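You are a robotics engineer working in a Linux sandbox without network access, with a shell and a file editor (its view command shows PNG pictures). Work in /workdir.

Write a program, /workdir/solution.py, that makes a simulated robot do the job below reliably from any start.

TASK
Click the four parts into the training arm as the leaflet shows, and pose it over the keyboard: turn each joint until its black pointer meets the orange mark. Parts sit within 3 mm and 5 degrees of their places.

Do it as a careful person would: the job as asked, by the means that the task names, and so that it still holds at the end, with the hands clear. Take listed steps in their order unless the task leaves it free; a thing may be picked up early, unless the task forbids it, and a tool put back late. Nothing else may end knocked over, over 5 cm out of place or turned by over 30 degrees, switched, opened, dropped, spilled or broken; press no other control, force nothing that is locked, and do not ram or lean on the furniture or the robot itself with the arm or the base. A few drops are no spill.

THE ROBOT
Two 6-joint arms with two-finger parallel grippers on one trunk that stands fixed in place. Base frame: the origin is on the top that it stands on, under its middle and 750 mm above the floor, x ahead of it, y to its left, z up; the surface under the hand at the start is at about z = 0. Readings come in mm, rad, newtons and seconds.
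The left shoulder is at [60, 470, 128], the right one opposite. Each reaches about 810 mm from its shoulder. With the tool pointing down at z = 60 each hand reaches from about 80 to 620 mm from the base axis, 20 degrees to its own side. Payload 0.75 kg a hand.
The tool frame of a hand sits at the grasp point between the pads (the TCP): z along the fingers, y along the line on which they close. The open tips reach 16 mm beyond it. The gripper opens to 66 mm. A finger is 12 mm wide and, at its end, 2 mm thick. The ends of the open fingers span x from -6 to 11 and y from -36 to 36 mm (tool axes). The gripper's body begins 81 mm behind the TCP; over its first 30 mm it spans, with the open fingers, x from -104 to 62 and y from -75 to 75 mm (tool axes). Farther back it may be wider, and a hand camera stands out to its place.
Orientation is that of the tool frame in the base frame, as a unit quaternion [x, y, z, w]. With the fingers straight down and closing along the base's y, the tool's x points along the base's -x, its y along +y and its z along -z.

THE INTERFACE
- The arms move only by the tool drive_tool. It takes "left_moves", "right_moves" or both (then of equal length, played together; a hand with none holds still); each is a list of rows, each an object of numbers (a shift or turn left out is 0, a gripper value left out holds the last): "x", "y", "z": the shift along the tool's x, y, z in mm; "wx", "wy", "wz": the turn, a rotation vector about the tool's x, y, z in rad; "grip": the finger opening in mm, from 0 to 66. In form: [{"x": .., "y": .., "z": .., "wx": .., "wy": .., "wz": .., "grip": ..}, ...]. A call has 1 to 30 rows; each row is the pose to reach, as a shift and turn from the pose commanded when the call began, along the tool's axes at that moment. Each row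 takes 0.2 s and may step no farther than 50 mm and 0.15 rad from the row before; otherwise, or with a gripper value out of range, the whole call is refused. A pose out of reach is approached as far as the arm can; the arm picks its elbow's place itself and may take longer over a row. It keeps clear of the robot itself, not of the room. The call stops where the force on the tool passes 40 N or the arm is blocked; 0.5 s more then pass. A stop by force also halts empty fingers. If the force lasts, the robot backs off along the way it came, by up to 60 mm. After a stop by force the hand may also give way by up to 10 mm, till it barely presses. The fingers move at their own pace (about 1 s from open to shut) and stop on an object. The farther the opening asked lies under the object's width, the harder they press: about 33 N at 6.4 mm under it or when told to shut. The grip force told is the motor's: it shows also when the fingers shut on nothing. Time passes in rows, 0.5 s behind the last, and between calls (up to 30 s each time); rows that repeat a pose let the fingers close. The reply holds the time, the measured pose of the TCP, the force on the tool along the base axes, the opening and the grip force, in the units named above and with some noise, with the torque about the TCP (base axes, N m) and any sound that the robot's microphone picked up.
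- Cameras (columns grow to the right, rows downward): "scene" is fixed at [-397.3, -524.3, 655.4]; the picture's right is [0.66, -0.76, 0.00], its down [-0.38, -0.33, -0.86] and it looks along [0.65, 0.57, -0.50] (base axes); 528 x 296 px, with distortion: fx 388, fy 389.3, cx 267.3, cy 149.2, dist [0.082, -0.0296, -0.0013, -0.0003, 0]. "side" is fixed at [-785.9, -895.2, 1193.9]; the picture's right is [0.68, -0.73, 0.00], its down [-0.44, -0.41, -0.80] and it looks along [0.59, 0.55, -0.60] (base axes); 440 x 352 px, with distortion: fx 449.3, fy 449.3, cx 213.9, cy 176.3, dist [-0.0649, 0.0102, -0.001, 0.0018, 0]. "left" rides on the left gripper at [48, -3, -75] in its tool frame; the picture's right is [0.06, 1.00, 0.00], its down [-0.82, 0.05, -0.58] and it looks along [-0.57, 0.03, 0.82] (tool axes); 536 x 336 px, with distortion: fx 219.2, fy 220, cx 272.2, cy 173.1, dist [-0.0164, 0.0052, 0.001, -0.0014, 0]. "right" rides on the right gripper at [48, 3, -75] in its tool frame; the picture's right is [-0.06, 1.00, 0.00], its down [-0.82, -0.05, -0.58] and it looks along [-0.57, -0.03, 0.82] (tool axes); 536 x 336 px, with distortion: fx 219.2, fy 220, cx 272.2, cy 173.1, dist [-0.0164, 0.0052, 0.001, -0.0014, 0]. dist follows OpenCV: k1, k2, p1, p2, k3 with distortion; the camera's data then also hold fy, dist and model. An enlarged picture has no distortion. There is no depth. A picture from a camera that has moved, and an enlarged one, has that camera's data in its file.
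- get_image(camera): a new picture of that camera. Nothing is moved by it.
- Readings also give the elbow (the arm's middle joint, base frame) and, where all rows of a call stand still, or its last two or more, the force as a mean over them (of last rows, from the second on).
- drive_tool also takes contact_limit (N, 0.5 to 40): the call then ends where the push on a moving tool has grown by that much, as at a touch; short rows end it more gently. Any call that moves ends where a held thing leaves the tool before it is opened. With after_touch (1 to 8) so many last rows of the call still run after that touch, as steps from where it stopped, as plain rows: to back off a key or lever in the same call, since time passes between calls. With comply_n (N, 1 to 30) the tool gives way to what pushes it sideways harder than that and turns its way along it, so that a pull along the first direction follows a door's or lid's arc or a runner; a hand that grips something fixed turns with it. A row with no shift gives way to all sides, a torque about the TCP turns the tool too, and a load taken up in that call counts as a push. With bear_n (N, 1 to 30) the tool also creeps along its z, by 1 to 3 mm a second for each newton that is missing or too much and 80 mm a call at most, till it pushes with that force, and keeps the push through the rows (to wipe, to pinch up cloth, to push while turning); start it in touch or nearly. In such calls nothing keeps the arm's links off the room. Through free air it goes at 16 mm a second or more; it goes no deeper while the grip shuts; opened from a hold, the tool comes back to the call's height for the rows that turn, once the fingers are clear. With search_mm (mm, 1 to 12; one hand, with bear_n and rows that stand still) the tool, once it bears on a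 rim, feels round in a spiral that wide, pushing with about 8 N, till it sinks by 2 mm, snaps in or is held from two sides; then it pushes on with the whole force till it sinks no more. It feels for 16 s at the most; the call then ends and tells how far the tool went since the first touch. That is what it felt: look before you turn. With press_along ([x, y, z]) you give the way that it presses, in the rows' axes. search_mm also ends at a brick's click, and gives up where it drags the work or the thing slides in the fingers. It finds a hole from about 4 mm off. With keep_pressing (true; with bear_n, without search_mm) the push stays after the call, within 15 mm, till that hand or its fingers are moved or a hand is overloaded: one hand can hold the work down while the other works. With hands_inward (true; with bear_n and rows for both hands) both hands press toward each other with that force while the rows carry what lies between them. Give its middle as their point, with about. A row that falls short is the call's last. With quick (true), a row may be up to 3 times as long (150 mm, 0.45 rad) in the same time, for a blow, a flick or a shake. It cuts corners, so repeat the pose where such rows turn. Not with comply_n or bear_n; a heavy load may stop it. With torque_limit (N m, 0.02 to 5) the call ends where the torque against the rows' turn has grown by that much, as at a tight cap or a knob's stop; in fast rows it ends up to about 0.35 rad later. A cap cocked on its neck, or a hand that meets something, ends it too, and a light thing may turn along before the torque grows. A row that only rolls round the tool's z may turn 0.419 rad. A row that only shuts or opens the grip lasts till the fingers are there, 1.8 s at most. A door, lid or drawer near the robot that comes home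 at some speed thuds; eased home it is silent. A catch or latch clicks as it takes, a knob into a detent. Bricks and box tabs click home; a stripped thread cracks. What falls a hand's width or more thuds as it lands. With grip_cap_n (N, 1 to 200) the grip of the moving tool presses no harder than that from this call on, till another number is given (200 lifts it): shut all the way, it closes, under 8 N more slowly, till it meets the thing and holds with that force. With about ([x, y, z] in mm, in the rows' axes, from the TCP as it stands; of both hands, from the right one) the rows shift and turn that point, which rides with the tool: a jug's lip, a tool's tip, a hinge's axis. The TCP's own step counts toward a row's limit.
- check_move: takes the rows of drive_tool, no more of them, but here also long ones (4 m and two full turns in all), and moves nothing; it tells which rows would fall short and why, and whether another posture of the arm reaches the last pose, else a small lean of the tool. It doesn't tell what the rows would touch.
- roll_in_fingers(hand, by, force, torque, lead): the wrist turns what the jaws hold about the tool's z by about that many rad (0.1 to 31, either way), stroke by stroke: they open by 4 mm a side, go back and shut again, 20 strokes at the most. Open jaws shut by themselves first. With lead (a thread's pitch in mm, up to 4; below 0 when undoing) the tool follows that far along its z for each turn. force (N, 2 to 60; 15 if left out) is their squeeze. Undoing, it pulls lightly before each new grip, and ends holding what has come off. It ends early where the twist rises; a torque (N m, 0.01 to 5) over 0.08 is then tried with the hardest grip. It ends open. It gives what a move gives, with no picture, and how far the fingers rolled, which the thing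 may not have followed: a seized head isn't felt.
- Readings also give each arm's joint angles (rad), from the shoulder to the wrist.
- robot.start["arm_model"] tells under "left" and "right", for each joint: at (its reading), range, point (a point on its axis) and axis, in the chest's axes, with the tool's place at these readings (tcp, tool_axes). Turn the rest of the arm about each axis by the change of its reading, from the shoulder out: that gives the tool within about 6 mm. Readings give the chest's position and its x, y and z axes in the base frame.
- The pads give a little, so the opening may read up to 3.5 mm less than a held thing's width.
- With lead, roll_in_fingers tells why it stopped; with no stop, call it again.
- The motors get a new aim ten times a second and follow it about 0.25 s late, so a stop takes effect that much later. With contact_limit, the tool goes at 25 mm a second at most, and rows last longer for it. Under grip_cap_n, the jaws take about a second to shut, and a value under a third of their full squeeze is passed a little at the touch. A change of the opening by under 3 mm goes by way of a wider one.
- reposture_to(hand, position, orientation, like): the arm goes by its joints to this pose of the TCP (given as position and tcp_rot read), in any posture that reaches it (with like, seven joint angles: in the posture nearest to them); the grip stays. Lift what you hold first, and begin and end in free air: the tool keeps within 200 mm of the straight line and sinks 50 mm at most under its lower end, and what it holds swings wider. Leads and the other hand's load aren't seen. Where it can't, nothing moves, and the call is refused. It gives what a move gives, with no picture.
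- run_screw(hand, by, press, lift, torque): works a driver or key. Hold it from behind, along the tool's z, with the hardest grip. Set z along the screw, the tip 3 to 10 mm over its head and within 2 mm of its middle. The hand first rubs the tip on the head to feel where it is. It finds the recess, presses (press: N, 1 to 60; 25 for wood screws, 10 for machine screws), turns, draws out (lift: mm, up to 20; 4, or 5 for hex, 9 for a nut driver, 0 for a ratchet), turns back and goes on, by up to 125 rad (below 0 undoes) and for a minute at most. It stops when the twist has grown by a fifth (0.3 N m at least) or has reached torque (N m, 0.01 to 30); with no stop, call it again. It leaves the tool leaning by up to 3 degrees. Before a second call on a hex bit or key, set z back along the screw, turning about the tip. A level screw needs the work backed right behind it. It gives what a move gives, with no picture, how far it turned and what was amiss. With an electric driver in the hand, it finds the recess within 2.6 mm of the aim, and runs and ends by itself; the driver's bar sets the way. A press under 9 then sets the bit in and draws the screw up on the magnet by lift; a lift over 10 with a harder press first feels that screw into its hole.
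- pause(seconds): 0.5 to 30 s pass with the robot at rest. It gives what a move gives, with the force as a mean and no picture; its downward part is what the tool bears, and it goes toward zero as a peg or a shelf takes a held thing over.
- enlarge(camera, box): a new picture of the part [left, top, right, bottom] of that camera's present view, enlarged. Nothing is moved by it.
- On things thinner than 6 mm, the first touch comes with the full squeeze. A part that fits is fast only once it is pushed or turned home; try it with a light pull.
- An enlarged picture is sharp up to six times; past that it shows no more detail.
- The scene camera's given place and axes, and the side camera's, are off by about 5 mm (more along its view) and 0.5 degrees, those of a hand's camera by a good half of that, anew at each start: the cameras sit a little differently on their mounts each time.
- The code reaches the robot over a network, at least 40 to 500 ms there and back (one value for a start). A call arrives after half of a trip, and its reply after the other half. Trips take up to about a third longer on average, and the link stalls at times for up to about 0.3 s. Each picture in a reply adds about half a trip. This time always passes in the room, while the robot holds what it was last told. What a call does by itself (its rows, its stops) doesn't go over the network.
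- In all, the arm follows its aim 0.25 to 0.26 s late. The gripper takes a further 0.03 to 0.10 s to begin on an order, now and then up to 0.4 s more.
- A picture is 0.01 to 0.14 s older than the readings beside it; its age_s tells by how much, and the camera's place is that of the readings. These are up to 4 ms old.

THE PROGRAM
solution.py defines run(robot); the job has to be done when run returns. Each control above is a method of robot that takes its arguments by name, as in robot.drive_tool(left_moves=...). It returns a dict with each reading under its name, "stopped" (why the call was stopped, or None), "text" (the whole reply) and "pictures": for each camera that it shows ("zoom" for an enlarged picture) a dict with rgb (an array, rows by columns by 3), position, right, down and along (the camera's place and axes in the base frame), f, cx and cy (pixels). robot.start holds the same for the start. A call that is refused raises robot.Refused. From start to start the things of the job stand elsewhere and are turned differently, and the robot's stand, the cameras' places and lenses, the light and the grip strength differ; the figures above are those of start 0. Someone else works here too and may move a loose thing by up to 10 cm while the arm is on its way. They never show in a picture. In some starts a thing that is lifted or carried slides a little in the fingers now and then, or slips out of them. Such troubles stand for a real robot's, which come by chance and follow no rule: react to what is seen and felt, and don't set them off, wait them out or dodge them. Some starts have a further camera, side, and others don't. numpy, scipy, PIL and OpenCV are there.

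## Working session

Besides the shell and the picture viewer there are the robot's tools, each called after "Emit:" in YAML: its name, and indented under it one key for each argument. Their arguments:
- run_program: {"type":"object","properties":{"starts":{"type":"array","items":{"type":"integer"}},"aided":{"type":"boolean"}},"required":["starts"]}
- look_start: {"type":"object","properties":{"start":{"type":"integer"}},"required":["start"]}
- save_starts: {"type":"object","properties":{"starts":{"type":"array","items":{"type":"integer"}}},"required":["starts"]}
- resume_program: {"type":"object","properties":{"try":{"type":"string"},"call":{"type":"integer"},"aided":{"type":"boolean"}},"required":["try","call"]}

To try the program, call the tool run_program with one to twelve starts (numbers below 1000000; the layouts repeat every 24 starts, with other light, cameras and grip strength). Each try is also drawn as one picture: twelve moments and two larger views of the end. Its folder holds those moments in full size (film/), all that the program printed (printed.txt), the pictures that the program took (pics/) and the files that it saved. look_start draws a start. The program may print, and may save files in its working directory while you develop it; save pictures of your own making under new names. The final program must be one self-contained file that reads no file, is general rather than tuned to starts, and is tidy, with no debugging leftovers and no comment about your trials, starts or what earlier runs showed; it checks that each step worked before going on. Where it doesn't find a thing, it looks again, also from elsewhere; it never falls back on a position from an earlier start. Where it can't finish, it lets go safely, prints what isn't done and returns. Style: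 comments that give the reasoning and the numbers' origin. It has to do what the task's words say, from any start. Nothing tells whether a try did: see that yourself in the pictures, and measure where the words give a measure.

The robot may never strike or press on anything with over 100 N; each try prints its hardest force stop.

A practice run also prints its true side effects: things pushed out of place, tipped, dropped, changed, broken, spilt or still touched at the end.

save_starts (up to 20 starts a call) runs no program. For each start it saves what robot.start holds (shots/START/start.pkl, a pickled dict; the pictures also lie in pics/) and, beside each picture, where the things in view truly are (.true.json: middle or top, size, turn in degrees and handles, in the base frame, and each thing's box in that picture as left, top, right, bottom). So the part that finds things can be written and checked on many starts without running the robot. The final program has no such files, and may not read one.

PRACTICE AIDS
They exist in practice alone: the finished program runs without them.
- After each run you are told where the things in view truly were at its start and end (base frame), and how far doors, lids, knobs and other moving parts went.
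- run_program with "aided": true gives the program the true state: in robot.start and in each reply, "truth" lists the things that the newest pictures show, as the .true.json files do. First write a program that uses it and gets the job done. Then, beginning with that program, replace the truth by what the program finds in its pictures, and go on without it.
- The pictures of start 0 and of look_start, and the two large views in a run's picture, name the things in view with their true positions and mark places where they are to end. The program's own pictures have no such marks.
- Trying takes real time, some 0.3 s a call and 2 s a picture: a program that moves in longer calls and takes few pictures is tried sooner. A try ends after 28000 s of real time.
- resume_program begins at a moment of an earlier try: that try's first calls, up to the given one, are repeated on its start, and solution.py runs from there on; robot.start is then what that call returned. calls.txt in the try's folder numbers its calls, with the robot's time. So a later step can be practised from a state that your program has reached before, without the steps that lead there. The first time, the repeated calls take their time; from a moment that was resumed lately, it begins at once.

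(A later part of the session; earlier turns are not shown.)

```bash
cd /workdir && cat src/30_things.py src/35_parts.py src/50_hand.py
```

```text
# ---------------------------------------------------------------------------------------------
# The kit, measured in enlarged pictures. The plate's frame lies on the desk under the plate's
# middle, with x toward the keyboard; a part's frame lies under its foot.
# ---------------------------------------------------------------------------------------------

PLATE_TOP = 26.
TURRET_AT = 22.                         # the turret's axis, ahead of the plate's middle
SHOULDER_HEIGHT, UPPER_LINK, FORE_LINK = 100., 130., 120.
END_TOP, SOCKET_AT, HOLE_AT = 10.5, 54., 82.     # on the end piece, from the wrist's axis
JOINTS = ("turret", "shoulder", "elbow", "wrist")
SCALES = ((-45, 135), (-30, 75), (-75, 45), (-75, 75))      # degrees; the dials have a tick every 15


def patch(x, y, half_x, half_y, z):
    return block((x - half_x, y - half_y, z), (x + half_x, y + half_y, z))[::2]


def finger_shapes(opening, colour=None):
    """The outline of the last 36 mm is sought; the rest only hides things."""
    def section(side, back):
        inner, outer = side * (opening / 2 + .3), side * (opening / 2 + 1.3 + .45 * back)
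        return [(x, y, 16 - back) for x, y in ((-2.6 - .16 * back, inner), (7.6 + .31 * back, inner),
                                               (-2.6 - .2 * back, outer), (7.6 + .2 * back, outer))]
    return [Shape(section(side, a) + section(side, b), tint)
            for side in (-1, 1) for a, b, tint in ((0, 36, colour), (30, 85, None))]


def link_shapes(x, half):
    """A fork, a beam and the drum of the next joint."""
    drum = apply(shift(x) @ turn("x", 90), lathe((23.3, -16.2), (23.9, -15.6), (23.9, 15.6), (23.3, 16.2)))
    return FORK + [Shape(block((38, -half, -half), (x - 20, half, half))), Shape(drum, "purple")]


FORK = [Shape(block((-9, y - 1.5, -9), (30, y + 1.5, 9))) for y in (-19.5, 19.5)] + \
       [Shape(block((29, -20.5, -12), (37, 20.5, 12)))]
PLATE = [Shape(patch(0, 0, 74.15, 74.15, PLATE_TOP), "white"),
         Shape(patch(-50, 36, 14.45, 25.45, PLATE_TOP), "white", hole=True),
         Shape(patch(-50, -42, 8.45, 15.45, PLATE_TOP), "white", hole=True)]
END_PIECE = FORK + [Shape([p + (x, y, 0) for x in (42.5, 93) for y in (-11, 11)
                           for p in lathe((3, -END_TOP), (3, END_TOP))[::3]], "purple"),
                    Shape(patch(SOCKET_AT, 0, 6.45, 6.45, END_TOP), "bright", hole=True),
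                    Shape(apply(shift(HOLE_AT), lathe((4.45, END_TOP))), "bright", hole=True)]
LINKS = [[Shape(lathe((32.9, 26.6), (32.9, 40.6), (31.9, 41.6)), "purple"), Shape(block((-14, -14, 42), (14, 14, 80))),
          Shape(apply(shift(z=SHOULDER_HEIGHT), link_shapes(0, 1)[-1].points), "purple")],
         link_shapes(UPPER_LINK, 14), link_shapes(FORE_LINK, 12), END_PIECE]


def link_frames(plate, angles):
    """Frames of turret, upper link, fore link and end piece: y along the joint, x along the link."""
    turret = plate @ shift(TURRET_AT) @ turn("z", angles[0])
    upper = turret @ shift(z=SHOULDER_HEIGHT) @ turn("y", angles[1] - 90)
    fore = upper @ shift(UPPER_LINK) @ turn("y", angles[2] + 90)
    return turret, upper, fore, fore @ shift(FORE_LINK) @ turn("y", angles[3])


def training_arm_solids(plate, angles):
    turret, upper, fore, end = link_frames(plate, angles)
    solids = [Solid("plate", plate, (-75, -75, 0), (75, 75, PLATE_TOP)),
              Solid("turret", turret @ turn("x", 90), (-33, 26, -33), (33, 42, 33), drum=True),
              Solid("turret", turret, (-15, -15, 40), (15, 15, 80))]
    for name, link, length, half in (("upper link", upper, 110, 14), ("fore link", fore, 100, 12),
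                                     ("end piece", end, 97, 12)):
        solids += [Solid(name, link, (-24, -22, -24), (24, 22, 24), drum=True),
                   Solid(name, link, (0, -22, -half - 1), (40, 22, half + 1)),
                   Solid(name, link, (40, -half - 1, -half), (length, half + 1, half))]
    return solids


def furniture_solids(plate):
    """Room left for what else is on this bench, from the plate, and for the robot's own mast."""
    base = np.eye(4)
    return [Solid("desk", base, (-900, -1500, -100), (1500, 1500, 0)),
            Solid("keyboard", plate, (256, -240, 0), (440, 240, 34)),
            Solid("cables", plate, (215, -365, 0), (440, -295, 40)),
            Solid("monitor", plate, (400, -260, 0), (600, 260, 520)),
            Solid("computer", plate, (195, -490, 0), (600, -360, 350)),
            Solid("mouse", plate @ shift(125, -265) @ turn("z", -8), (-58, -32, 0), (58, 32, 39)),
            Solid("leaflet", plate @ shift(95, -495, 115) @ turn("y", -54), (-145, -185, -8), (145, 185, 22)),
            Solid("leaflet", plate, (95, -680, 0), (185, -313, 115)),
            Solid("fans", plate, (110, 300, 0), (300, 450, 90)),
            Solid("mast", base @ turn("x", 90), (-55, 0, -55), (55, 110, 55), drum=True),
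            Solid("mast", base @ turn("y", -14), (-28, -28, 100), (28, 50, 700))]


RACK = [Shape(block((-124.6, -34.5, 0), (124.6, 34.5, 17)), "plain"),
        Shape(apply(shift(100), lathe((8, 17), (8, 80))))]      # the tube that the stylus stands in


def solids_of(name, shapes, pose):
    return [Solid(name, pose, shape.points.min(axis=0), shape.points.max(axis=0))
            for shape in shapes if shape.planes is not None]


class Part:
    """colour: the bright one that tells it from other things. middle: the height of what is looked at.
    rests: the ways it may lie. holds: where the fingertips go (a height on its axis, how far they
    reach past that, the frame whose y they close along, the width there).
    seat: its place on the plate or, if `on_end`, on the end piece. depth: how far it goes
    in. turns: the turns that leave it the same."""

    def __init__(self, name, shapes, colour, middle, rests, holds, on_end, seat, depth, turns, most_lean):
        self.name, self.shapes, self.colour, self.middle = name, shapes, colour, np.array([0, 0, middle])
        self.on_end, self.seat, self.depth, self.most_lean = on_end, seat, depth, most_lean
        self.turns = [turn("z", degrees) for degrees in turns]
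        points = np.vstack([shape.points for shape in shapes])
        self.top = np.array([0, 0, points[:, 2].max()])
        rests = [rest @ shift(*-self.middle) for rest in rests]
        self.rests = [shift(z=-apply(rest, points)[:, 2].min()) @ rest for rest in rests]
        grasps = [(shift(z=z) @ across @ turn("y", lean) @ turn("z", flip) @ shift(-TIP[0], 0, past - TIP[2]), width)
                  for z, past, across, width in holds for lean in range(0, 360, 5) for flip in (0, 180)]
        self.grasps, self.widths = map(np.array, zip(*grasps))
        self.points = np.vstack([list(product(*map(np.linspace, shape.points.min(axis=0), shape.points.max(axis=0),
                                                   (2, 2, 4)))) for shape in shapes if shape.planes is not None])
        self.pose = None        # where it was last seen lying
        self.lost = True        # it has to be looked for, near that pose first
        self.seated = self.clicked = False

    def signs(self, rgb):
        """What gives it away from afar. Of the battery's stripe little shows, so its body counts too."""
        like = likeness(rgb, self.colour)
        return like + ramp(likeness(rgb, "black"), .15, .45) / 2 if self.shapes[-1].planes is None else like


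def kit():
    """The four parts in the leaflet's order. Every socket leaves 0.5 mm a side."""
    upright, along_x, along_z = np.eye(4), turn("z", 90), turn("x", 90)
    all_round = [turn("z", degrees) for degrees in range(0, 180, 30)]
    radio = Part("radio receiver",
                 [Shape(block((-15, -7.9, 0), (15, 7.9, 34.5), 1.5), "green"),
                  Shape(lathe((2.7, 34.5), (1.9, 50)), "black")], "green", 18,
                 [upright, turn("x", 90), turn("y", 90)],
                 [(25, 6, along_x, 30), (18, 3, along_x, 30), (20, 5, upright, 16)],
                 False, shift(-50, -42, PLATE_TOP - 12) @ turn("z", 90), 12, (0, 180), 42)
    battery = Part("battery pack",
                   [Shape(block((-24.8, -13.7, 0), (24.8, 13.7, 36.3), 1.6), "black")] +
                   [Shape(block((-24, y, 27.8), (24, y, 35.5))[:4], "yellow") for y in (-13.8, 13.8)], "yellow", 18,
                   [upright, turn("x", 90), turn("y", 90), turn("x", 180)],
                   [(25, 6, along_x, 50), (18, 5, along_x, 50), (18, 5, upright, 28), (18, 5, along_z, 36)],
                   False, shift(-50, 36, PLATE_TOP - 12) @ turn("z", 90), 12, (0, 180), 42)
    lamp = Part("signal lamp",
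                [Shape(block((-5.9, -5.9, 0), (5.9, 5.9, 10), .6), "black"), Shape(lathe((9.8, 10), (9.8, 18.4)), "black"),
                 Shape(lathe((8.9, 18.4), (8.9, 26.5), (8.5, 29.2), (5, 31)), "red")], "red", 18,
                [upright, turn("y", 90), turn("x", 180)], [(15.5, 3.5, across, 19.5) for across in all_round],
                True, shift(SOCKET_AT, 0, END_TOP - 10), 10, range(0, 360, 90), 16)
    stylus = Part("stylus",
                  [Shape(lathe((1.6, 0), (3.9, 9), (3.9, 60.7)), "any"),
                   Shape(lathe((7.54, 60.7), (7.54, 84.6), (7, 85.8)), "yellow")], "yellow", 73,
                  [shift(z=0), turn("y", 86)], [(69, 3.5, across, 15) for across in all_round],
                  True, shift(HOLE_AT, 0, END_TOP - 61.5), 61.5, range(0, 360, 30), 65)
    stylus.rests[0] = shift(z=20)       # it stands only in the rack's tube
    return radio, battery, lamp, stylus


# ---------------------------------------------------------------------------------------------
# Moving a hand. Poses are true ones: the joints' readings, put right by their offsets.
# ---------------------------------------------------------------------------------------------

ROW_KEYS = ("x", "y", "z", "wx", "wy", "wz")


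class Hand:
    def __init__(self, robot, name):
        self.robot, self.name, self.rng = robot, name, np.random.default_rng(0)
        start = robot.start
        self.told_shoulder = shift(*np.add(start["arm_model"][name]["point"][1], start["chest position"]))
        self.shoulder, self.offsets = self.told_shoulder, np.zeros(6)
        self.part = self.hold = self.width = None       # what it holds, its pose in tool axes and its width
        self.snaps = 0                      # how many the microphone has heard
        self.note(start)
        self.lens = robot.get_image(camera=name)["pictures"][name]
        axes = Rotation.from_matrix(np.c_[self.lens["right"], self.lens["down"], self.lens["along"]])
        self.mount = self.told_mount = inv(self.read) @ frame(axes.as_matrix(), self.lens["position"])

    def note(self, reply):
        self.read = frame(Rotation.from_quat(reply[self.name + "_tcp_rot"]).as_matrix(),
                          reply[self.name + "_position"])
        self.opening = reply[self.name + "_grip_width"]
        self.force = np.array(reply[self.name + "_ft_force"])
        self.snaps += "snap" in reply.get("text", "")
        self.reply = reply
        return reply

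    @property
    def joints(self):
        return inverse(self.read, self.told_shoulder)[0] + self.offsets

    @property
    def pose(self):
        return forward(self.joints, self.shoulder)[0][0]

    def gaps(self, joints, solids, opening=None):
        balls = gripper_balls(self.opening if opening is None else opening)
        if self.part:
            balls = np.r_[balls, np.insert(apply(self.hold, self.part.points), 3, 1., axis=1)]
        return clearance(joints, self.shoulder, balls, solids)

    def room(self, poses, solids, opening=None):
        """The gap at each of these tool poses; far below 0 where the arm can't take it."""
        joints = inverse(poses, self.shoulder)
        room, able = np.full(len(joints), -100.), in_range(joints)
        if able.any():
            room[able] = self.gaps(joints[able], solids, opening)
        return room

    def bulk(self):
        """This arm as the other one has to keep clear of it."""
        _, elbow, wrist = forward(self.joints, self.shoulder)
        ends = np.r_[elbow, wrist, self.shoulder[None, :3, 3]]
        return [Solid("arm", self.pose, (-130, -100, -240), (90, 100, 30)),
                Solid("arm", np.eye(4), ends.min(axis=0) - 45, ends.max(axis=0) + 45)]

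    def drive(self, joints, grip=None, **options):
        """One call through rows of true joint angles. The rows count from the present reading, so
        what the command is ahead of the soft arm stays as it is."""
        rows = []
        for T in forward(np.asarray(joints) - self.offsets, self.told_shoulder)[0]:
            rows.append(dict(zip(ROW_KEYS, map(float, unscrew(inv(self.read) @ T)))))
            if grip is not None:
                rows[-1]["grip"] = float(grip)
        reply = self.note(self.robot.drive_tool(**{self.name + "_moves": rows}, **options))
        if reply["stopped"] and not options:
            raise Stuck("the %s arm was stopped: %s" % (self.name, reply["stopped"]))
        return reply

    def follow(self, corners, grip=None):
        """Along a way in joint space, in calls that turn the tool by less than half a turn."""
        rows = [corners[0]]
        for corner in corners[1:]:
            for q in joint_line(rows[-1], corner, 4):
                mm, degrees = apart(*forward([rows[-1], q], self.shoulder)[0])
                if mm > 30 or degrees > 5.5:
                    rows.append(q)
            rows += [corner] * 2            # the arm follows late and would cut the corner
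        for first in range(1, len(rows), 18):
            self.drive(rows[first:first + 18], grip)

    def go(self, goal, solids, grip=None, spare=0.):
        """Round the solids to a pose; False if there is no way."""
        joints, opening = inverse(goal, self.shoulder)[0], max(self.opening, grip or 0)
        way = find_way(self.joints, joints, lambda q: self.gaps(q, solids, opening) - spare, self.rng)
        if way is None or not in_range(joints):
            return False
        self.follow(way, grip)
        return True

    def line(self, goal, step=20., grip=None, rest=0, **options):
        """Straight to a pose, `step` mm a row, then `rest` rows that stand still."""
        start = self.pose
        mm, degrees = apart(start, goal)
        count = min(int(max(mm / step, degrees / 5)) + 1, 30 - rest)
        poses = [between(start, goal, (k + 1) / count) for k in range(count)] + [goal] * rest
        return self.drive(inverse(poses, self.shoulder), grip, **options)

    def settle(self, goal, within=1.5, step=10., tries=4):
        """To a pose by the readings. Friction leaves the arm up to 5 mm short, so each call adds
        what is still missing."""
        for _ in range(tries):
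            self.line(goal, step, rest=1)
            if apart(self.pose, goal)[0] < within:
                return

    def lower(self, point, goal, within=1., step=3.):
        """Bring a point of the tool down to a place. The tool isn't turned and never sent back up:
        either would wind up the command against friction and then let go with a jump."""
        for _ in range(12):
            miss = goal - apply(self.pose, point)
            if norm(miss[:2]) < within and miss[2] > -within / 2:
                return
            self.line(shift(*miss[:2], min(miss[2], 0)) @ self.pose, step, rest=1)

    def fingers(self, opening, **options):
        return self.note(self.robot.drive_tool(**{self.name + "_moves": [{"grip": float(opening)}] * 2}, **options))

    def picture(self, point, zoom):
        """An enlarged picture round a point."""
        seen = apply(inv(self.pose @ self.mount), point)
        size = np.array(self.lens["rgb"].shape[1::-1])
        half = size / zoom / 2
        middle = [self.lens["cx"], self.lens["cy"]] + self.lens["f"] * seen[:2] / max(seen[2], 1)
        middle = np.clip(middle, half, size - half)
        reply = self.robot.enlarge(camera=self.name, box=[float(v) for v in np.r_[middle - half, middle + half]])
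        return Picture(reply["pictures"]["zoom"], self)
```

```bash
cd /workdir && cat src/60_bench.py
```

```text
# ---------------------------------------------------------------------------------------------
# The bench: finding out where everything is, with the left hand's camera.
# ---------------------------------------------------------------------------------------------

# What a calibration solves for, and how far each may be off: the height (mm) and lean (rad) of the
# arm's root, five joints' offsets, the camera on its mount, the plate's x, y and heading (degrees).
CALIBRATION = np.r_[3, .006, .006, [.035] * 5, [3] * 3, [.004] * 3, 300, 300, 30]
ARM_NAMES = ("turret", "upper link", "fore link", "end piece")


def viewpoint(point, distance, azimuth, tilt, upside_down):
    """The tool's pose for seeing a point 14 degrees off the tool's z, clear of the fingertips."""
    tool = pointing(point, azimuth + 180, 14 + tilt) if upside_down else pointing(point, azimuth, 14 - tilt)
    return tool @ shift(*-apply(shift(48, 0, -75) @ turn("y", -14), (0, 0, distance)))


class Bench:
    def __init__(self, robot):
        self.hand, self.other = Hand(robot, "left"), Hand(robot, "right")
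        self.parts = kit()
        self.plate = self.angles = self.marks = self.rack = None
        self.end = None         # the end piece's pose, as last seen from close by
        self.overview = []

    def seat(self, part):
        return (self.end if part.on_end else self.plate) @ part.seat

    def placed(self):
        """The parts that aren't in the hand, each with its pose."""
        return [(part, self.seat(part) if part.seated else part.pose) for part in self.parts
                if part is not self.hand.part and (part.seated or not part.lost)]

    def things(self):
        """Shapes and pose of all that has been seen, by name."""
        things = {part.name: (part.shapes, pose) for part, pose in self.placed()}
        things.update(zip(ARM_NAMES, zip(LINKS, link_frames(self.plate, self.angles)[:3] + (self.end,))))
        if self.rack is not None:
            things["rack"] = RACK, self.rack
        return things

    def solids(self, but=None, clutter=False):
        """What the arm keeps clear of. The clutter is a layer over the desk as high as a loose part
        may stand, for one can be moved at any time; at first it covers the folded training arm."""
        solids = self.other.bulk()
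        if self.angles is None:
            solids += furniture_solids(shift(170, 160)) + furniture_solids(shift(170, 260))
        else:
            solids += furniture_solids(self.plate) + training_arm_solids(self.plate, self.angles)
            for name, (shapes, pose) in self.things().items():
                if name not in ARM_NAMES and name != but:
                    solids += solids_of(name, shapes, pose)
        if clutter:
            height = 270 if self.angles is None else 110 if self.rack is None else 55
            solids.append(Solid("clutter", np.eye(4), (30, -200, 0), (430, 380, height)))
        return solids

    def go(self, goal, grip=None):
        if not self.hand.go(goal, self.solids(clutter=True), grip):
            raise Stuck("there is no free way for the hand")

    def look(self, point, distance, zoom, tilt, unlike=(), azimuths=range(0, 360, 15)):
        """A picture of a point, at about this tilt from straight down, with nothing in the way and
        from another side than the pictures `unlike`."""
        hand, solids = self.hand, self.solids(clutter=True)
        options = list(product((distance, 1.25 * distance), azimuths, tilt + np.array([0, -10, 10, -20]), (0, 1)))
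        poses = np.array([viewpoint(point, *option) for option in options])
        far, _, tilts, _ = np.array(options).T
        eyes = (poses @ hand.mount)[:, :3, 3]
        cost = far / distance * 6 + np.abs(tilts - tilt) / 8
        cost += norm((inverse(poses, hand.shoulder) - hand.joints) * JOINT_REACH, axis=1) / 500
        for picture in unlike:
            before = picture.camera[:3, 3] - point
            cost += 8 * ramp((eyes - point) @ before / far / norm(before), .5, 1) ** 2
        round_it = point + lathe((12, 0))[::9]
        rays = round_it + np.linspace(.05, .9, 30)[:, None, None, None] * (eyes[:, None] - round_it)
        blocked = [(solid.distance(rays) < 0).any(axis=0) for solid in solids[:-1] if solid.distance(point) > 0
                   and solid.name != "desk"]
        cost += 12 * np.any(blocked, axis=0).mean(axis=1)
        able = hand.room(poses, solids, 66) > 22
        for k in np.flatnonzero(able)[np.argsort(cost[able])][:6]:
            if hand.go(poses[k], solids, 66):
                return hand.picture(point, zoom)
        raise Stuck("the camera can't get a view")

    def refine(self, pictures, name, shapes, pose, pivot, spread, reaches=(16, 8, 4, 2, 2)):
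        """A thing's pose fitted to the pictures, and the share of its outline that was found.
        `spread` is how far it may be off, in mm and degrees about the frame `pivot`."""
        others = [(unsought(others), at) for other, (others, at) in self.things().items() if other != name]

        def moved(x):
            return pivot @ screw(x) @ inv(pivot) @ pose

        x, share = fit(lambda x: [(picture, picture.facing([(shapes, moved(x))] + others)) for picture in pictures],
                       np.zeros(6), np.r_[spread[:3], np.radians(spread[3:])], reaches)
        return moved(x), share

    # ----- the robot's own errors, and the training arm -----

    def adopt(self, x):
        """Take over the numbers of a calibration, and the training arm's angles if they follow."""
        hand = self.hand
        hand.shoulder = hand.told_shoulder @ screw([0, 0, x[0], x[1], x[2], 0])
        hand.offsets, hand.mount = np.r_[0, x[3:8]], hand.told_mount @ screw(x[8:14])
        self.plate = shift(*x[14:16]) @ turn("z", x[16])
        if len(x) > 17:
            self.set_angles(x[17:])

    def set_angles(self, angles):
        self.angles, self.end = np.array(angles, float), link_frames(self.plate, angles)[3]

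    def calibrate(self, pictures, x):
        """The hand's readings are off by up to 25 mm, nearly all of it from steady offsets of the
        joints. The plate and the hand's own fingers, seen from many sides, give these."""
        pictures = [copy(picture) for picture in pictures]
        for picture in pictures:
            picture.riders = [(finger_shapes(picture.opening, "black"), np.eye(4))]

        def scene(x):
            self.adopt(x)
            things = [(PLATE, self.plate)] + (list(self.things().values()) if len(x) > 17 else [])
            return [(picture, picture.facing(things)) for picture in pictures]

        x, share = fit(scene, x, np.r_[CALIBRATION, [5] * 4][:len(x)], (16, 8, 4, 2, 2), np.r_[np.zeros(14), x[14:]])
        self.adopt(x)
        return x, share

    def find_plate(self):
        """From high above the training arm: pictures of its white plate, and a first calibration."""
        corners = PLATE[0].points
        pictures, sightings, aim = [], [], np.array([200, 200, PLATE_TOP])
        for _ in range(8):
            pictures.append(self.look(aim, 420, 1.3, 30, pictures))
            cells, white, count = desk_map(pictures[-1:], [], PLATE_TOP, lambda rgb: likeness(rgb, "white"))
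            white = ramp(white / np.percentile(white[count > 0], 99), .3, .55)
            plate, merit = find_slab(cells, (white - .4) * count * (cells[..., 1] > -50), (75, 75), range(-30, 31, 3))
            if merit > .26 and (not sightings or norm(apply(plate, (0, 0, PLATE_TOP)) - aim) < 90):
                aim = apply(plate, (0, 0, PLATE_TOP))
                sightings.append((pictures[-1], pictures[-1].project(apply(inv(pictures[-1].camera) @ plate, corners))))
            if len(sightings) == 3:
                break
        else:
            raise Stuck("the training arm's plate isn't to be seen")

        def misses(x):
            self.adopt(x)
            return np.concatenate([(picture.project(apply(inv(picture.camera) @ self.plate, corners)) - pixels).ravel() / 3
                                   for picture, pixels in sightings] + [x[:14] / CALIBRATION[:14]])

        x = least_squares(misses, np.r_[np.zeros(14), aim[:2], 0], x_scale=CALIBRATION).x
        return pictures, self.calibrate(pictures, x)[0]

    def rough_angles(self, pictures):
        """To 7.5 degrees, the angles at which balls round the purple bodies take in the most purple
        pixels for their size: first without the end piece, then with it for the best 300."""
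        balls = [(0, (0, 0, 34), 36), (1, (0, 0, 0), 28), (2, (0, 0, 0), 28), (3, (0, 0, 0), 28),
                 (3, (54, 0, 0), 19), (3, (84, 0, 0), 19)]

        def ranked(options, balls):
            links = np.array([link_frames(self.plate, angles) for angles in options])
            merit = np.zeros(len(options))
            for picture in pictures:
                pixels = 5 * np.argwhere(likeness(picture.rgb[::5, ::5], "purple") > .5)[:, ::-1]
                rays = np.c_[(pixels - picture.centre) / picture.f, np.ones(len(pixels))]
                rays /= norm(rays, axis=1, keepdims=True)
                taken = False
                for link, point, radius in balls:
                    at = apply(inv(picture.camera), links[:, link, :3] @ np.r_[point, 1])
                    squared = np.sum(at ** 2, axis=1)
                    taken = taken | (squared[:, None] - (at @ rays.T) ** 2 < radius ** 2)
                    merit -= .2 * np.pi * (radius * picture.f / 5) ** 2 / squared / (len(rays) + 30)
                merit += taken.sum(axis=1) / (len(rays) + 30)
            return [options[k] for k in np.argsort(-merit)]

        steps = [np.arange(low, high + 1, 7.5) for low, high in SCALES]
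        options = ranked(list(product(*steps[:3], [0])), balls[:4])[:300]
        return ranked([angles[:3] + (wrist,) for angles in options for wrist in steps[3]], balls)[0]

    def fit_angles(self, pictures, angles):
        """The training arm's angles from a guess; True if the pictures bear them out."""
        def scene(angles):
            self.set_angles(angles)
            things = [(shapes if name in ARM_NAMES[1:] else unsought(shapes), pose)
                      for name, (shapes, pose) in self.things().items()]
            return [(picture, picture.facing(things)) for picture in pictures]

        before = self.angles, self.end
        angles, share = fit(scene, angles, [4] * 4, (24, 16, 8, 4, 2, 2))
        self.set_angles(angles)
        if share < .45:         # the dials hide a third of the purple outline; a wrong pose finds under .4
            self.angles, self.end = before
        return share >= .45

    def read_mark(self, joint, pictures):
        """The angle at which a joint's pointer would lie on the middle of the orange mark, or None.
        The pointer is on the link's back end; a drum has a dial on each face."""
        degrees = np.arange(SCALES[joint][0] - 12, SCALES[joint][1] + 12.1)
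        links = [link_frames(self.plate, np.where(np.arange(4) == joint, d, self.angles))[joint] for d in degrees]
        pointer = list(product((-18, -20.5), (-16.2, 16.2), [0]) if joint else product((-41, -43.5), [0], [PLATE_TOP + .2]))
        points = np.array([apply(link, pointer) for link in links])
        orange = shown = 0
        for picture in pictures:
            eye = apply(inv(links[0]), picture.camera[:3, 3])
            square_on = (eye[1 if joint else 2] / norm(eye)) ** 4
            like, shows = picture.colour_at(points, "orange", self.things().values())
            orange, shown = orange + square_on * like.sum(axis=1), shown + square_on * shows.sum(axis=1)
        orange /= np.maximum(shown, .3)
        orange = np.maximum(orange - .3, 0) * (np.abs(degrees - degrees[orange.argmax()]) < 20)
        if np.count_nonzero(orange) < 9:
            return None
        mark = orange @ degrees / orange.sum()
        return 15. * round(mark / 15) if abs(mark - 15 * round(mark / 15)) < 3.5 else mark       # on a tick

    def dial_view(self, joint, unlike):
        """A close picture of a joint's dial."""
        link = link_frames(self.plate, self.angles)[joint]
        if joint == 0:
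            return self.look(apply(link, (-25, 0, PLATE_TOP)), 260, 2, 40, unlike)
        sides = [self.angles[0] + side + off for side in (-90, 90) for off in range(-45, 46, 15)]
        return self.look(link[:3, 3], 210, 2.2, 55, unlike, sides)

    def get_bearings(self):
        """Calibrate, get the right arm out of the way, and read the training arm's angles and marks."""
        hand, other = self.hand, self.other
        hand.line(shift(z=max(320 - hand.pose[2, 3], 0)) @ hand.pose, grip=66)
        pictures, x = self.find_plate()
        while not self.fit_angles(pictures, self.rough_angles(pictures)):
            if len(pictures) >= 9:
                raise Stuck("the training arm's pose can't be made out")
            pictures.append(self.look(apply(self.plate, (0, 0, 100)), 380, 1.3, 40, pictures))
            x, _ = self.calibrate(pictures, x)
        x, _ = self.calibrate(pictures, np.r_[x, self.angles])
        if other.pose[1, 3] > -300:     # it isn't calibrated, so it gets 15 mm more room
            room = furniture_solids(self.plate) + training_arm_solids(self.plate, self.angles) + hand.bulk()
            if not other.go(pointing((170, -400, 300), 0), room + self.solids(clutter=True)[-1:], spare=15):
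                raise Stuck("the right arm can't get out of the way")
        close = []
        for tilt in (25, 45, 30, 50):
            close.append(self.look(apply(self.plate, (-10, 0, PLATE_TOP)), 290, 2, tilt, close))
        x, _ = self.calibrate(pictures + close, x)
        for attempt in range(3):
            close += [self.dial_view(joint, close[-1:]) for joint in range(4)]
            x, share = self.calibrate(pictures + close, x)
            self.marks = [self.read_mark(joint, close) for joint in range(4)]
            if share > .5 and None not in self.marks:
                self.marks = np.array(self.marks)
                return
        raise Stuck("the training arm's pose or its marks can't be made out")

    def see_arm(self):
        """Measure the training arm's angles anew; search for them if they aren't near the last ones."""
        pictures, middle = [], apply(link_frames(self.plate, self.angles)[2], (100, 0, 0))
        for attempt in range(3):
            for tilt in (50, 40):
                pictures.append(self.look(middle, 270, 1.6, tilt, pictures))
            if self.fit_angles(pictures, self.angles) or self.fit_angles(pictures, self.rough_angles(pictures)):
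                return
        raise Stuck("the training arm's pose can't be made out")

    # ----- the rack and the loose parts -----

    def hiders(self, but=None):
        return [([Shape(block(-solid.half - 2, solid.half + 2))], solid.pose) for solid in self.solids(but)
                if solid.name not in ("desk", "rack", "plate")]

    def survey(self):
        """Pictures of all the free desk round the plate, and from them the rack's pose."""
        earlier, self.overview = self.overview, []
        for k, (x, y) in enumerate(((150, 90), (150, -100), (130, -260), (-50, -270), (-70, -130), (-40, 110))):
            self.overview.append(self.look(apply(self.plate, (x, y, 0)), 380, 1.5, 25, self.overview[-1:] + earlier[k:k + 1]))
        cells, grey, count = desk_map(self.overview, self.hiders(), 17, lambda rgb: likeness(rgb, "plain"))
        rack, merit = find_slab(cells, (grey - .5) * (count > 0), (125, 35), range(-90, 90, 3))
        if merit < .25:
            raise Stuck("the rack isn't to be seen")
        tube = [(100, 0, z) for z in range(45, 80, 5)]
        rack = max((rack, rack @ turn("z", 180)), key=lambda pose: sum(
            picture.colour_at(apply(pose, tube), "plain")[0].sum() +
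            3 * picture.colour_at(apply(pose @ shift(z=25), tube), "yellow")[0].sum() for picture in self.overview))
        self.rack = self.refine(self.overview, "rack", RACK, rack, rack, (4, 4, .1, .1, .1, 3), (8, 4, 2))[0]

    def likely_places(self, part):
        """Spots of the survey that stand out from their surroundings as the part would, best first."""
        places, hiders = [], self.hiders(part.name)
        for height in {round(apply(rest, part.middle)[2] / 15) * 15 + 5 for rest in part.rests}:
            cells, signs, count = desk_map(self.overview, hiders, height, part.signs)
            seen = np.float32(count > 0)
            near, round_it = (cv2.GaussianBlur(signs * seen, (0, 0), mm / CELL) /
                              (cv2.GaussianBlur(seen, (0, 0), mm / CELL) + .15) for mm in (8, 25))
            merit = (near - round_it) * np.minimum(count, 2) / 2
            peaks = (merit == cv2.dilate(merit, np.ones((15, 15)))) & (merit > .03)
            places += zip(merit[peaks], cells[peaks])
        places = [place for _, place in sorted(places, key=lambda pair: -pair[0])]
        return [place for k, place in enumerate(places) if all(norm((place - p)[:2]) > 30 for p in places[:k])][:4]

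    def fit_part(self, part, pictures, pose, spread):
        """Like refine; an outline doesn't count unless the part's bright colour is where it belongs."""
        pose, share = self.refine(pictures, part.name, part.shapes, pose, shift(*apply(pose, part.middle)), spread)
        bright = [shape.points.mean(axis=0) + (x, 0, 0) for shape in part.shapes if shape.colour == part.colour
                  for x in (-5, 0, 5)]
        seen = max(picture.colour_at(apply(pose, bright), part.colour)[0].max() for picture in pictures)
        return pose, share if seen > .4 else share / 2

    def identify(self, part, place):
        """Look for the part at a place from close by; True if it is there."""
        pictures = []
        for tilt in (35, 50):
            pictures.append(self.look(place, 180, 2.6, tilt, pictures))
        # It may stand on the desk, in a pocket of the rack or on it, in a socket of the plate or on it.
        shifts = np.array(list(product(np.arange(-30, 31, 1.5), np.arange(-30, 31, 1.5), (0, 7, 14, 17, 26))))
        under = shifts + place * [1, 1, 0] - [0, 0, 1]
        bases = [solid for solid in self.solids() if solid.name in ("desk", "rack", "plate")]
        shifts = shifts[np.any([solid.distance(under) < 0 for solid in bases], axis=0)]
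        fits = []
        for rest in part.rests:
            poses = [shift(*place[:2]) @ turn("z", yaw) @ rest for yaw in range(0, 360, 12)]
            tilt = 1 if rest[2, 2] > .9 else 4
            pose = match(pictures, part.shapes, poses, part.middle, shifts)
            fits.append(self.fit_part(part, pictures, pose, (4, 4, 2, tilt, tilt, 8)) + (tilt,))
        pose, share, tilt = max(fits, key=lambda found: found[1])
        if share < .4:
            return False
        # A low view shows the foot, whose turn counts for the lamp; three starts cover a quarter turn.
        pictures.append(self.look(apply(pose, part.middle), 150, 3.5, 60, pictures))
        pose, share = max((self.fit_part(part, pictures, pose @ turn("z", spin), (2, 2, 2, tilt, tilt, 10))
                           for spin in (0, 30, -30)), key=lambda pair: pair[1])
        if share > .45:
            part.pose, part.lost = pose, False
        return share > .45

    def find(self, part):
        """Look for a lost part where it last was, or under that; then survey anew and follow the hints."""
        if part.pose is not None:
            place, standing = apply(part.pose, part.middle), apply(part.rests[0], part.middle)
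            if self.identify(part, np.r_[place[:2], min(place[2], standing[2] + PLATE_TOP)]):
                return
        for attempt in range(3):
            if attempt or part.pose is not None or not self.overview:
                self.survey()
            if any(self.identify(part, place) for place in self.likely_places(part)):
                return
        raise Stuck("the %s isn't to be found" % part.name)
```

```bash
cd /workdir && cat src/70_job.py
```

```text
# ---------------------------------------------------------------------------------------------
# The job.
# ---------------------------------------------------------------------------------------------

SPARE = 12.             # mm by which the fingers open wider than what they take
ON_MARK = 1.5           # degrees; a mark's triangle is some 20 wide, and an angle is seen to 0.4

# Grips on the end piece, in its frame, with the width there. Across the fork on the wrist's axis,
# the hand leads the first three joints. It turns the wrist from the side, by top and bottom.
AXIS_GRIPS = [(turn("y", lean) @ turn("z", flip) @ shift(-TIP[0]), 42.)
              for lean in range(0, 360, 10) for flip in (0, 180)]
SIDE_GRIPS = [(shift(x) @ turn("z", side * slant) @ turn("x", side * 90) @ turn("z", flip), width)
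              for x, width in ((68, 21.), (34, 24.)) for side in (1, -1) for slant in (-30, -15, 0, 15, 22, 30, 40)
              for flip in (0, 180)]


def lean_of(tools):
    """Degrees between the fingers and straight down."""
    return np.degrees(np.arccos(np.clip(-tools[..., 2, 2], -1, 1)))


class Job(Bench):

    # ----- joints -----

    def grip_cost(self, grip, width, way):
        """How tight it gets for the hand if it comes in to this grip and leads the arm this way."""
        tools = [link_frames(self.plate, angles)[3] @ grip for angles in way]
        room = self.hand.room([tool @ shift(z=-back) for tool in tools[::len(tools) - 1] for back in (25, 50)] + tools,
                              furniture_solids(self.plate)[:1], width + SPARE).min()
        now = self.angles, self.end
        for k in (0, len(way) // 2, -1):
            if room > 1:
                self.set_angles(way[k])
                room = min(room, self.hand.room([tools[k] @ shift(z=-back) for back in (0, 25, 50)], self.solids(),
                                                width + SPARE).min())
        self.angles, self.end = now
        return 10 / room + lean_of(np.array(tools)).mean() / 40 if room > 1 else np.inf

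    def swing(self, grips, goal):
        """Take hold of the end piece and lead it till the arm has these angles."""
        hand = self.hand
        way = np.linspace(self.angles, goal, int(np.abs(goal - self.angles).max() / 4) + 2)
        costs = [self.grip_cost(grip, width, way) + 10 / (20 + grip[0, 3]) * 20 for grip, width in grips]
        if min(costs) == np.inf:
            raise Stuck("there is no room to take hold of the training arm")
        grip, width = grips[np.argmin(costs)]
        tool = self.end @ grip
        self.go(tool @ shift(z=-50), width + SPARE)
        hand.settle(tool @ shift(z=-40))
        hand.settle(tool)
        hand.fingers(0)
        try:
            if abs(hand.opening - width + 1.5) > 3:
                raise Stuck("the fingers missed the training arm")
            # Along the closing fingers the arm has given way to the hand; across them it hasn't.
            off = unscrew(inv(tool) @ hand.pose) * [1, 0, 1, 0, 1, 0]
            tools = [link_frames(self.plate, angles)[3] @ grip @ screw(off) for angles in way[1:]]
            hand.drive(inverse(tools, hand.shoulder))
            self.set_angles(goal)
            hand.settle(tools[-1], .8, 3, 6)
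        finally:
            hand.fingers(width + SPARE)
            hand.line(hand.pose @ shift(z=-55), 10)

    def turn_to_mark(self, last):
        """Bring the joints up to this one to their marks."""
        for _ in range(5):
            due = np.arange(4) <= last
            wrong = due & (np.abs(self.angles - self.marks) > ON_MARK)
            if not wrong.any():
                return
            goal = np.where(due, self.marks, self.angles)
            if wrong[:3].any():
                goal[3] = self.angles[3]
                if last == 1:       # the elbow gives way as the shoulder leans, or the wrist would meet the desk
                    goal[2] = np.clip(self.angles[1] + self.angles[2] - goal[1], *SCALES[2])
            self.swing(AXIS_GRIPS if wrong[:3].any() else SIDE_GRIPS, goal)
            self.see_arm()
        raise Stuck("the %s doesn't come to its mark" % JOINTS[np.argmax(wrong)])

    # ----- choosing grasps -----

    def grasp_costs(self, part, pose, spare=SPARE, most_lean=65):
        """What each of the part's grasps costs where it lies like this: little if the hand stands
        upright with room round it. The hand comes straight down, so the fingers close level."""
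        tools, solids = pose @ part.grasps, self.solids(part.name)
        able = (lean_of(tools) < most_lean) & (np.abs(tools[:, 2, 1]) < .2)
        room = np.zeros(len(tools))
        for width in set(part.widths[able]):
            these = able & (part.widths == width)
            room[these] = np.min([self.hand.room(shift(z=z) @ tools[these], solids, width + spare)
                                  for z in (0, 15, 35, 60, 90)], axis=0)
        return np.where(room > 1.5, 6 / np.maximum(room, 1) + (lean_of(tools) / 35) ** 2, np.inf)

    def seat_costs(self, part):
        """For each turn that leaves the part the same, what each grasp costs at its seat. At the end
        piece the camera has to be on the side of the tip, or the fork and the drum hide the socket."""
        costs = []
        for spin in part.turns:
            cost = self.grasp_costs(part, self.seat(part) @ spin, 8, part.most_lean)
            costs.append(cost + 4 * (1 - (part.seat @ spin @ part.grasps)[:, 0, 0]) * part.on_end)
        return np.array(costs)

    def free_spot(self, part):
        """A place on the desk that the hand can reach from the most sides."""
        spots = [apply(self.plate, (x, y, 0)) for x in range(-100, 221, 30) for y in range(-240, 200, 30)]
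        solids = self.solids(part.name)
        return max(spots, key=lambda spot: np.clip(self.hand.room(
            [pointing(spot + [0, 0, 32], yaw, lean) for yaw in range(0, 360, 45) for lean in (-45, 0, 45)],
            [solid for solid in solids if solid.name != "desk"], 40), 0, 50).sum())

    def plan(self, part):
        """The grasp to take now, and the pose in which to set the part down for a new grasp; None
        for that if it can go straight to its seat."""
        here, onward = self.grasp_costs(part, part.pose), self.seat_costs(part).min(axis=0)
        if (here + onward).min() < 9:
            return np.argmin(here + onward), None
        spot = self.free_spot(part)
        stages = [shift(*spot) @ turn("z", yaw) @ rest for rest in part.rests[:2] for yaw in range(0, 360, 30)
                  if apply(rest, part.points)[:, 2].min() < 1]
        costs = np.array([self.grasp_costs(part, stage) for stage in stages])
        direct = onward
        for _ in range(3):      # each round allows one more setting down, at a cost of 4
            via = costs + 4 + (costs + onward).min(axis=1, keepdims=True)
            onward = np.minimum(direct, via.min(axis=0))
        k = np.argmin(here + onward)
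        if here[k] + onward[k] == np.inf:
            raise Stuck("there is no room to take the %s" % part.name)
        return k, None if onward[k] == direct[k] else stages[np.argmin(via[:, k])]

    # ----- carrying -----

    def over(self, tool, opening=None):
        """The lowest pose straight over this one at which the hand and its load are out of the
        clutter and of whatever they reach into here."""
        solids, joints = self.solids(clutter=True), inverse(tool, self.hand.shoulder)
        solids = solids[-1:] + [solid for solid in solids if self.hand.gaps(joints, [solid], opening)[0] < 1]
        poses = [shift(z=z) @ tool for z in range(35, 100, 10)]
        return poses[np.argmax(np.minimum(self.hand.room(poses, solids, opening), 8))]

    def rise(self):
        self.hand.line(self.over(self.hand.pose), 6)

    def pick(self, part, k):
        """Take the part with its grasp k; False if it isn't where it was seen any more."""
        hand, opening = self.hand, part.widths[k] + SPARE
        above = self.over(part.pose @ part.grasps[k], opening)
        self.go(above, opening)
        hand.settle(above, 3, tries=2)
        middle = apply(part.pose, part.middle)
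        pose, share = self.fit_part(part, [hand.picture(middle, 2.5)], part.pose, (3, 3, .3, .3, .3, 1))
        if share < .45 or norm(apply(pose, part.middle) - middle) > 2.5:
            return False
        tool = pose @ part.grasps[k]
        hand.settle(shift(z=22) @ tool, 2, 6, 3)
        for height in (10, 0):
            hand.lower(TIP, apply(tool, TIP) + [0, 0, height], 1.)
        hand.fingers(0)
        if abs(hand.opening - part.widths[k] + 1.3) > 2.5:
            hand.fingers(opening)
            self.rise()
            return False
        hold = inv(hand.pose) @ pose
        hand.part, hand.hold = part, shift(y=-(hold @ part.grasps[k])[1, 3]) @ hold     # the fingers centre it
        hand.width, part.pose = hand.opening, pose
        self.rise()
        self.check_hold()
        return True

    def check_hold(self):
        """See how the part sits in the fingers. One picture tells depth poorly, so that is kept
        unless the part fits much better after a slide or a swing between the pads."""
        hand = self.hand
        if hand.opening < hand.width - 4:
            raise Stuck("the %s has slipped out of the fingers" % hand.part.name)
        picture = hand.picture(apply(hand.pose @ hand.hold, hand.part.middle), 2.5)
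        picture.riders = picture.riders[:1]
        (kept, share), (slid, better) = (
            self.refine([picture], hand.part.name, hand.part.shapes, hand.pose @ hand.hold, hand.pose @ shift(z=10), spread)
            for spread in ((1, 1, .3, 1, 1, 1), (5, 1, 5, 1, 8, 1)))
        hand.hold = inv(hand.pose) @ (slid if better > share + .1 else kept)

    def release(self):
        hand = self.hand
        hand.part.pose, hand.part = hand.pose @ hand.hold, None
        hand.fingers(hand.width + 10)
        self.rise()

    def put(self, pose):
        """Set the held part down."""
        hand, part = self.hand, self.hand.part
        self.go(self.over(pose @ inv(hand.hold)))
        self.check_hold()
        hand.settle(shift(z=15) @ pose @ inv(hand.hold), 2, 6)
        points = np.vstack([shape.points for shape in part.shapes])
        lowest, floor = points[np.argmin(apply(hand.pose @ hand.hold, points)[:, 2])], apply(pose, points)[:, 2].min()
        hand.lower(apply(hand.hold, lowest), np.r_[apply(pose, lowest)[:2], floor], 1., 2)
        self.release()

    # ----- clicking in -----

    def press_in(self, part, spin):
        """Into a socket of the plate, which stands fast: the hand may feel for it and push."""
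        hand = self.hand
        seat = self.seat(part) @ spin
        self.go(self.over(shift(z=part.depth) @ seat @ inv(hand.hold)))
        for _ in range(3):
            self.check_hold()
            hand.settle(shift(z=part.depth + 12) @ seat @ inv(hand.hold), 2, 6)
            hand.lower(hand.hold[:3, 3], seat[:3, 3] + [0, 0, part.depth + 1.5], .8, 2)
            snaps = hand.snaps
            hand.drive([hand.joints] * 3, bear_n=15, search_mm=5, press_along=(-hand.pose[2, :3]).tolist())
            part.clicked = hand.snaps > snaps
            if part.clicked:
                return self.release()
            self.rise()
        raise Stuck("the %s doesn't click in" % part.name)

    def see_end(self, pictures, spread):
        self.end, share = self.refine(pictures, "end piece", END_PIECE, self.end, self.end @ shift(60), spread,
                                      (24, 16, 8, 4, 2, 2))
        if share < .6:
            raise Stuck("the end piece can't be made out")

    def watch_end(self):
        """The end piece gives way to a touch: see where it is now."""
        self.see_end([self.hand.picture(apply(self.end, (66, 0, END_TOP)), 2.5)], (.3, 1, 3, .3, .6, .6))

    def drop_in(self, part, spin):
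        """Into a socket of the end piece. A push would move the arm, so the part is aimed by sight
        and let go once it has entered."""
        hand, pictures = self.hand, []
        for offset in ((-30, -8, 45), (0, 0, 35)):
            self.go(self.end @ shift(*offset) @ shift(z=part.depth) @ part.seat @ spin @ inv(hand.hold))
            pictures.append(hand.picture(apply(self.end, (66, 0, END_TOP)), 2.5))
        self.see_end(pictures, (3, 3, 3, .3, 1.7, .6))
        self.check_hold()
        for _ in range(4):
            mouth = self.seat(part) @ shift(z=part.depth) @ spin
            hand.settle(mouth @ shift(z=14) @ inv(hand.hold), 2, 6)
            for height, within in ((7, 1.), (3, .6), (1, .4)):
                hand.lower(hand.hold[:3, 3], apply(self.seat(part), (0, 0, part.depth + height)), within, 1.)
                self.watch_end()
            for height in (-1.5,) if part.depth < 20 else (-4, -12, -30, -52):
                hand.lower(hand.hold[:3, 3], apply(self.seat(part), (0, 0, part.depth + height)), 1., 1.)
                self.watch_end()
            miss = apply(inv(self.seat(part) @ shift(z=part.depth)), apply(hand.pose, hand.hold[:3, 3]))
            log("   miss", np.round(miss, 2).tolist())
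            if np.abs(miss[:2]).max() < .6 or miss[2] < -4:
                return self.release()
            self.rise()
            self.check_hold()
        raise Stuck("the %s doesn't find its socket" % part.name)

    def inspect(self, part):
        """From two sides: how far the part stands proud of its seat, or None if it isn't in it.
        If it is caught askew at the socket, part.pose says how; if it is gone, where it may be."""
        pictures, part.seated = [], True
        for tilt in (55, 45):
            pictures.append(self.look(apply(self.seat(part), (0, 0, part.depth + 5)), 170, 2.4, tilt, pictures))
        if part.on_end:
            self.see_end(pictures, (3, 3, 4, .3, 2, .6))
        seat, part.seated = self.seat(part), False
        mouth = seat @ shift(z=part.depth)
        poses = [mouth @ turn("z", towards) @ turn("y", tilt) @ turn("z", -towards)
                 for tilt in (0, 12, 25, 40) for towards in range(0, 360, 30 if tilt else 360)]
        shifts = np.array(list(product(np.arange(-9, 10, 1.5), np.arange(-9, 10, 1.5), np.linspace(-part.depth, 0, 11))))
        starts = [(seat, 1.5, 2), (match(pictures, part.shapes, poses, part.middle, shifts), 2, 5)]
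        pose, share = max((self.fit_part(part, pictures, start, (mm, mm, 3, tilt, tilt, 1)) for start, mm, tilt in starts),
                          key=lambda pair: pair[1])
        off = inv(seat) @ pose
        part.seated = share > .5 and norm(off[:2, 3]) < 1.5 and off[2, 2] > np.cos(np.radians(4)) and off[2, 3] < part.depth / 2
        part.pose, part.lost = pose, share <= .5
        return off[2, 3] if part.seated else None

    def press_home(self, part, proud):
        """With the shut fingertips on its top, a millimetre at a time till it snaps."""
        hand, snaps = self.hand, self.hand.snaps
        top = apply(self.seat(part), part.top)
        tool = pointing(top, heading(self.end) + 180) @ shift(*-TIP)
        self.go(shift(z=proud + 35) @ tool, 0)
        self.watch_end()
        top = apply(self.seat(part), part.top)
        hand.settle(shift(z=proud + 14) @ tool, 2, 6)
        for height in np.r_[proud + 6, np.arange(proud + 1, -5, -1)]:
            hand.lower(TIP, top + [0, 0, height], 1., 1.)
            if hand.snaps > snaps:
                part.clicked = True
                break
        self.rise()

    def bring(self, part):
        """Take the part from where it lies, and into its socket or to a better lie."""
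        if part.lost:
            self.find(part)
        k, stage = self.plan(part)
        spin = part.turns[np.argmin(self.seat_costs(part)[:, k])]
        part.seated = part.clicked = False
        if not self.pick(part, k):
            part.lost = True
        elif stage is not None:
            self.put(stage)
            part.lost = True
        else:
            (self.drop_in if part.on_end else self.press_in)(part, spin)

    def free_hand(self):
        """After a mishap: put back what is still held, and get the hand up into free air."""
        hand = self.hand
        hand.note(hand.robot.pause(seconds=.5))
        if hand.part:
            hand.part.lost = True
            if hand.opening > hand.width - 4:
                self.rise()
                return self.put(hand.part.pose)
            hand.part.pose, hand.part = hand.pose @ hand.hold, None
        self.rise()

    def click_in(self, part):
        """Whatever happens to the part on the way, go on from where it then is."""
        trouble = "the %s doesn't get to its seat" % part.name
        for _ in range(12):
            try:
                at_seat = apart(self.seat(part), part.pose)[0] < part.depth + 25
                proud = self.inspect(part) if at_seat else None
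                if proud is not None and part.clicked and proud < 2:
                    return
                if proud is not None and part.on_end:
                    self.press_home(part, proud)
                else:
                    self.bring(part)
            except Stuck as mishap:
                trouble = str(mishap)
                self.free_hand()
        raise Stuck(trouble)
```

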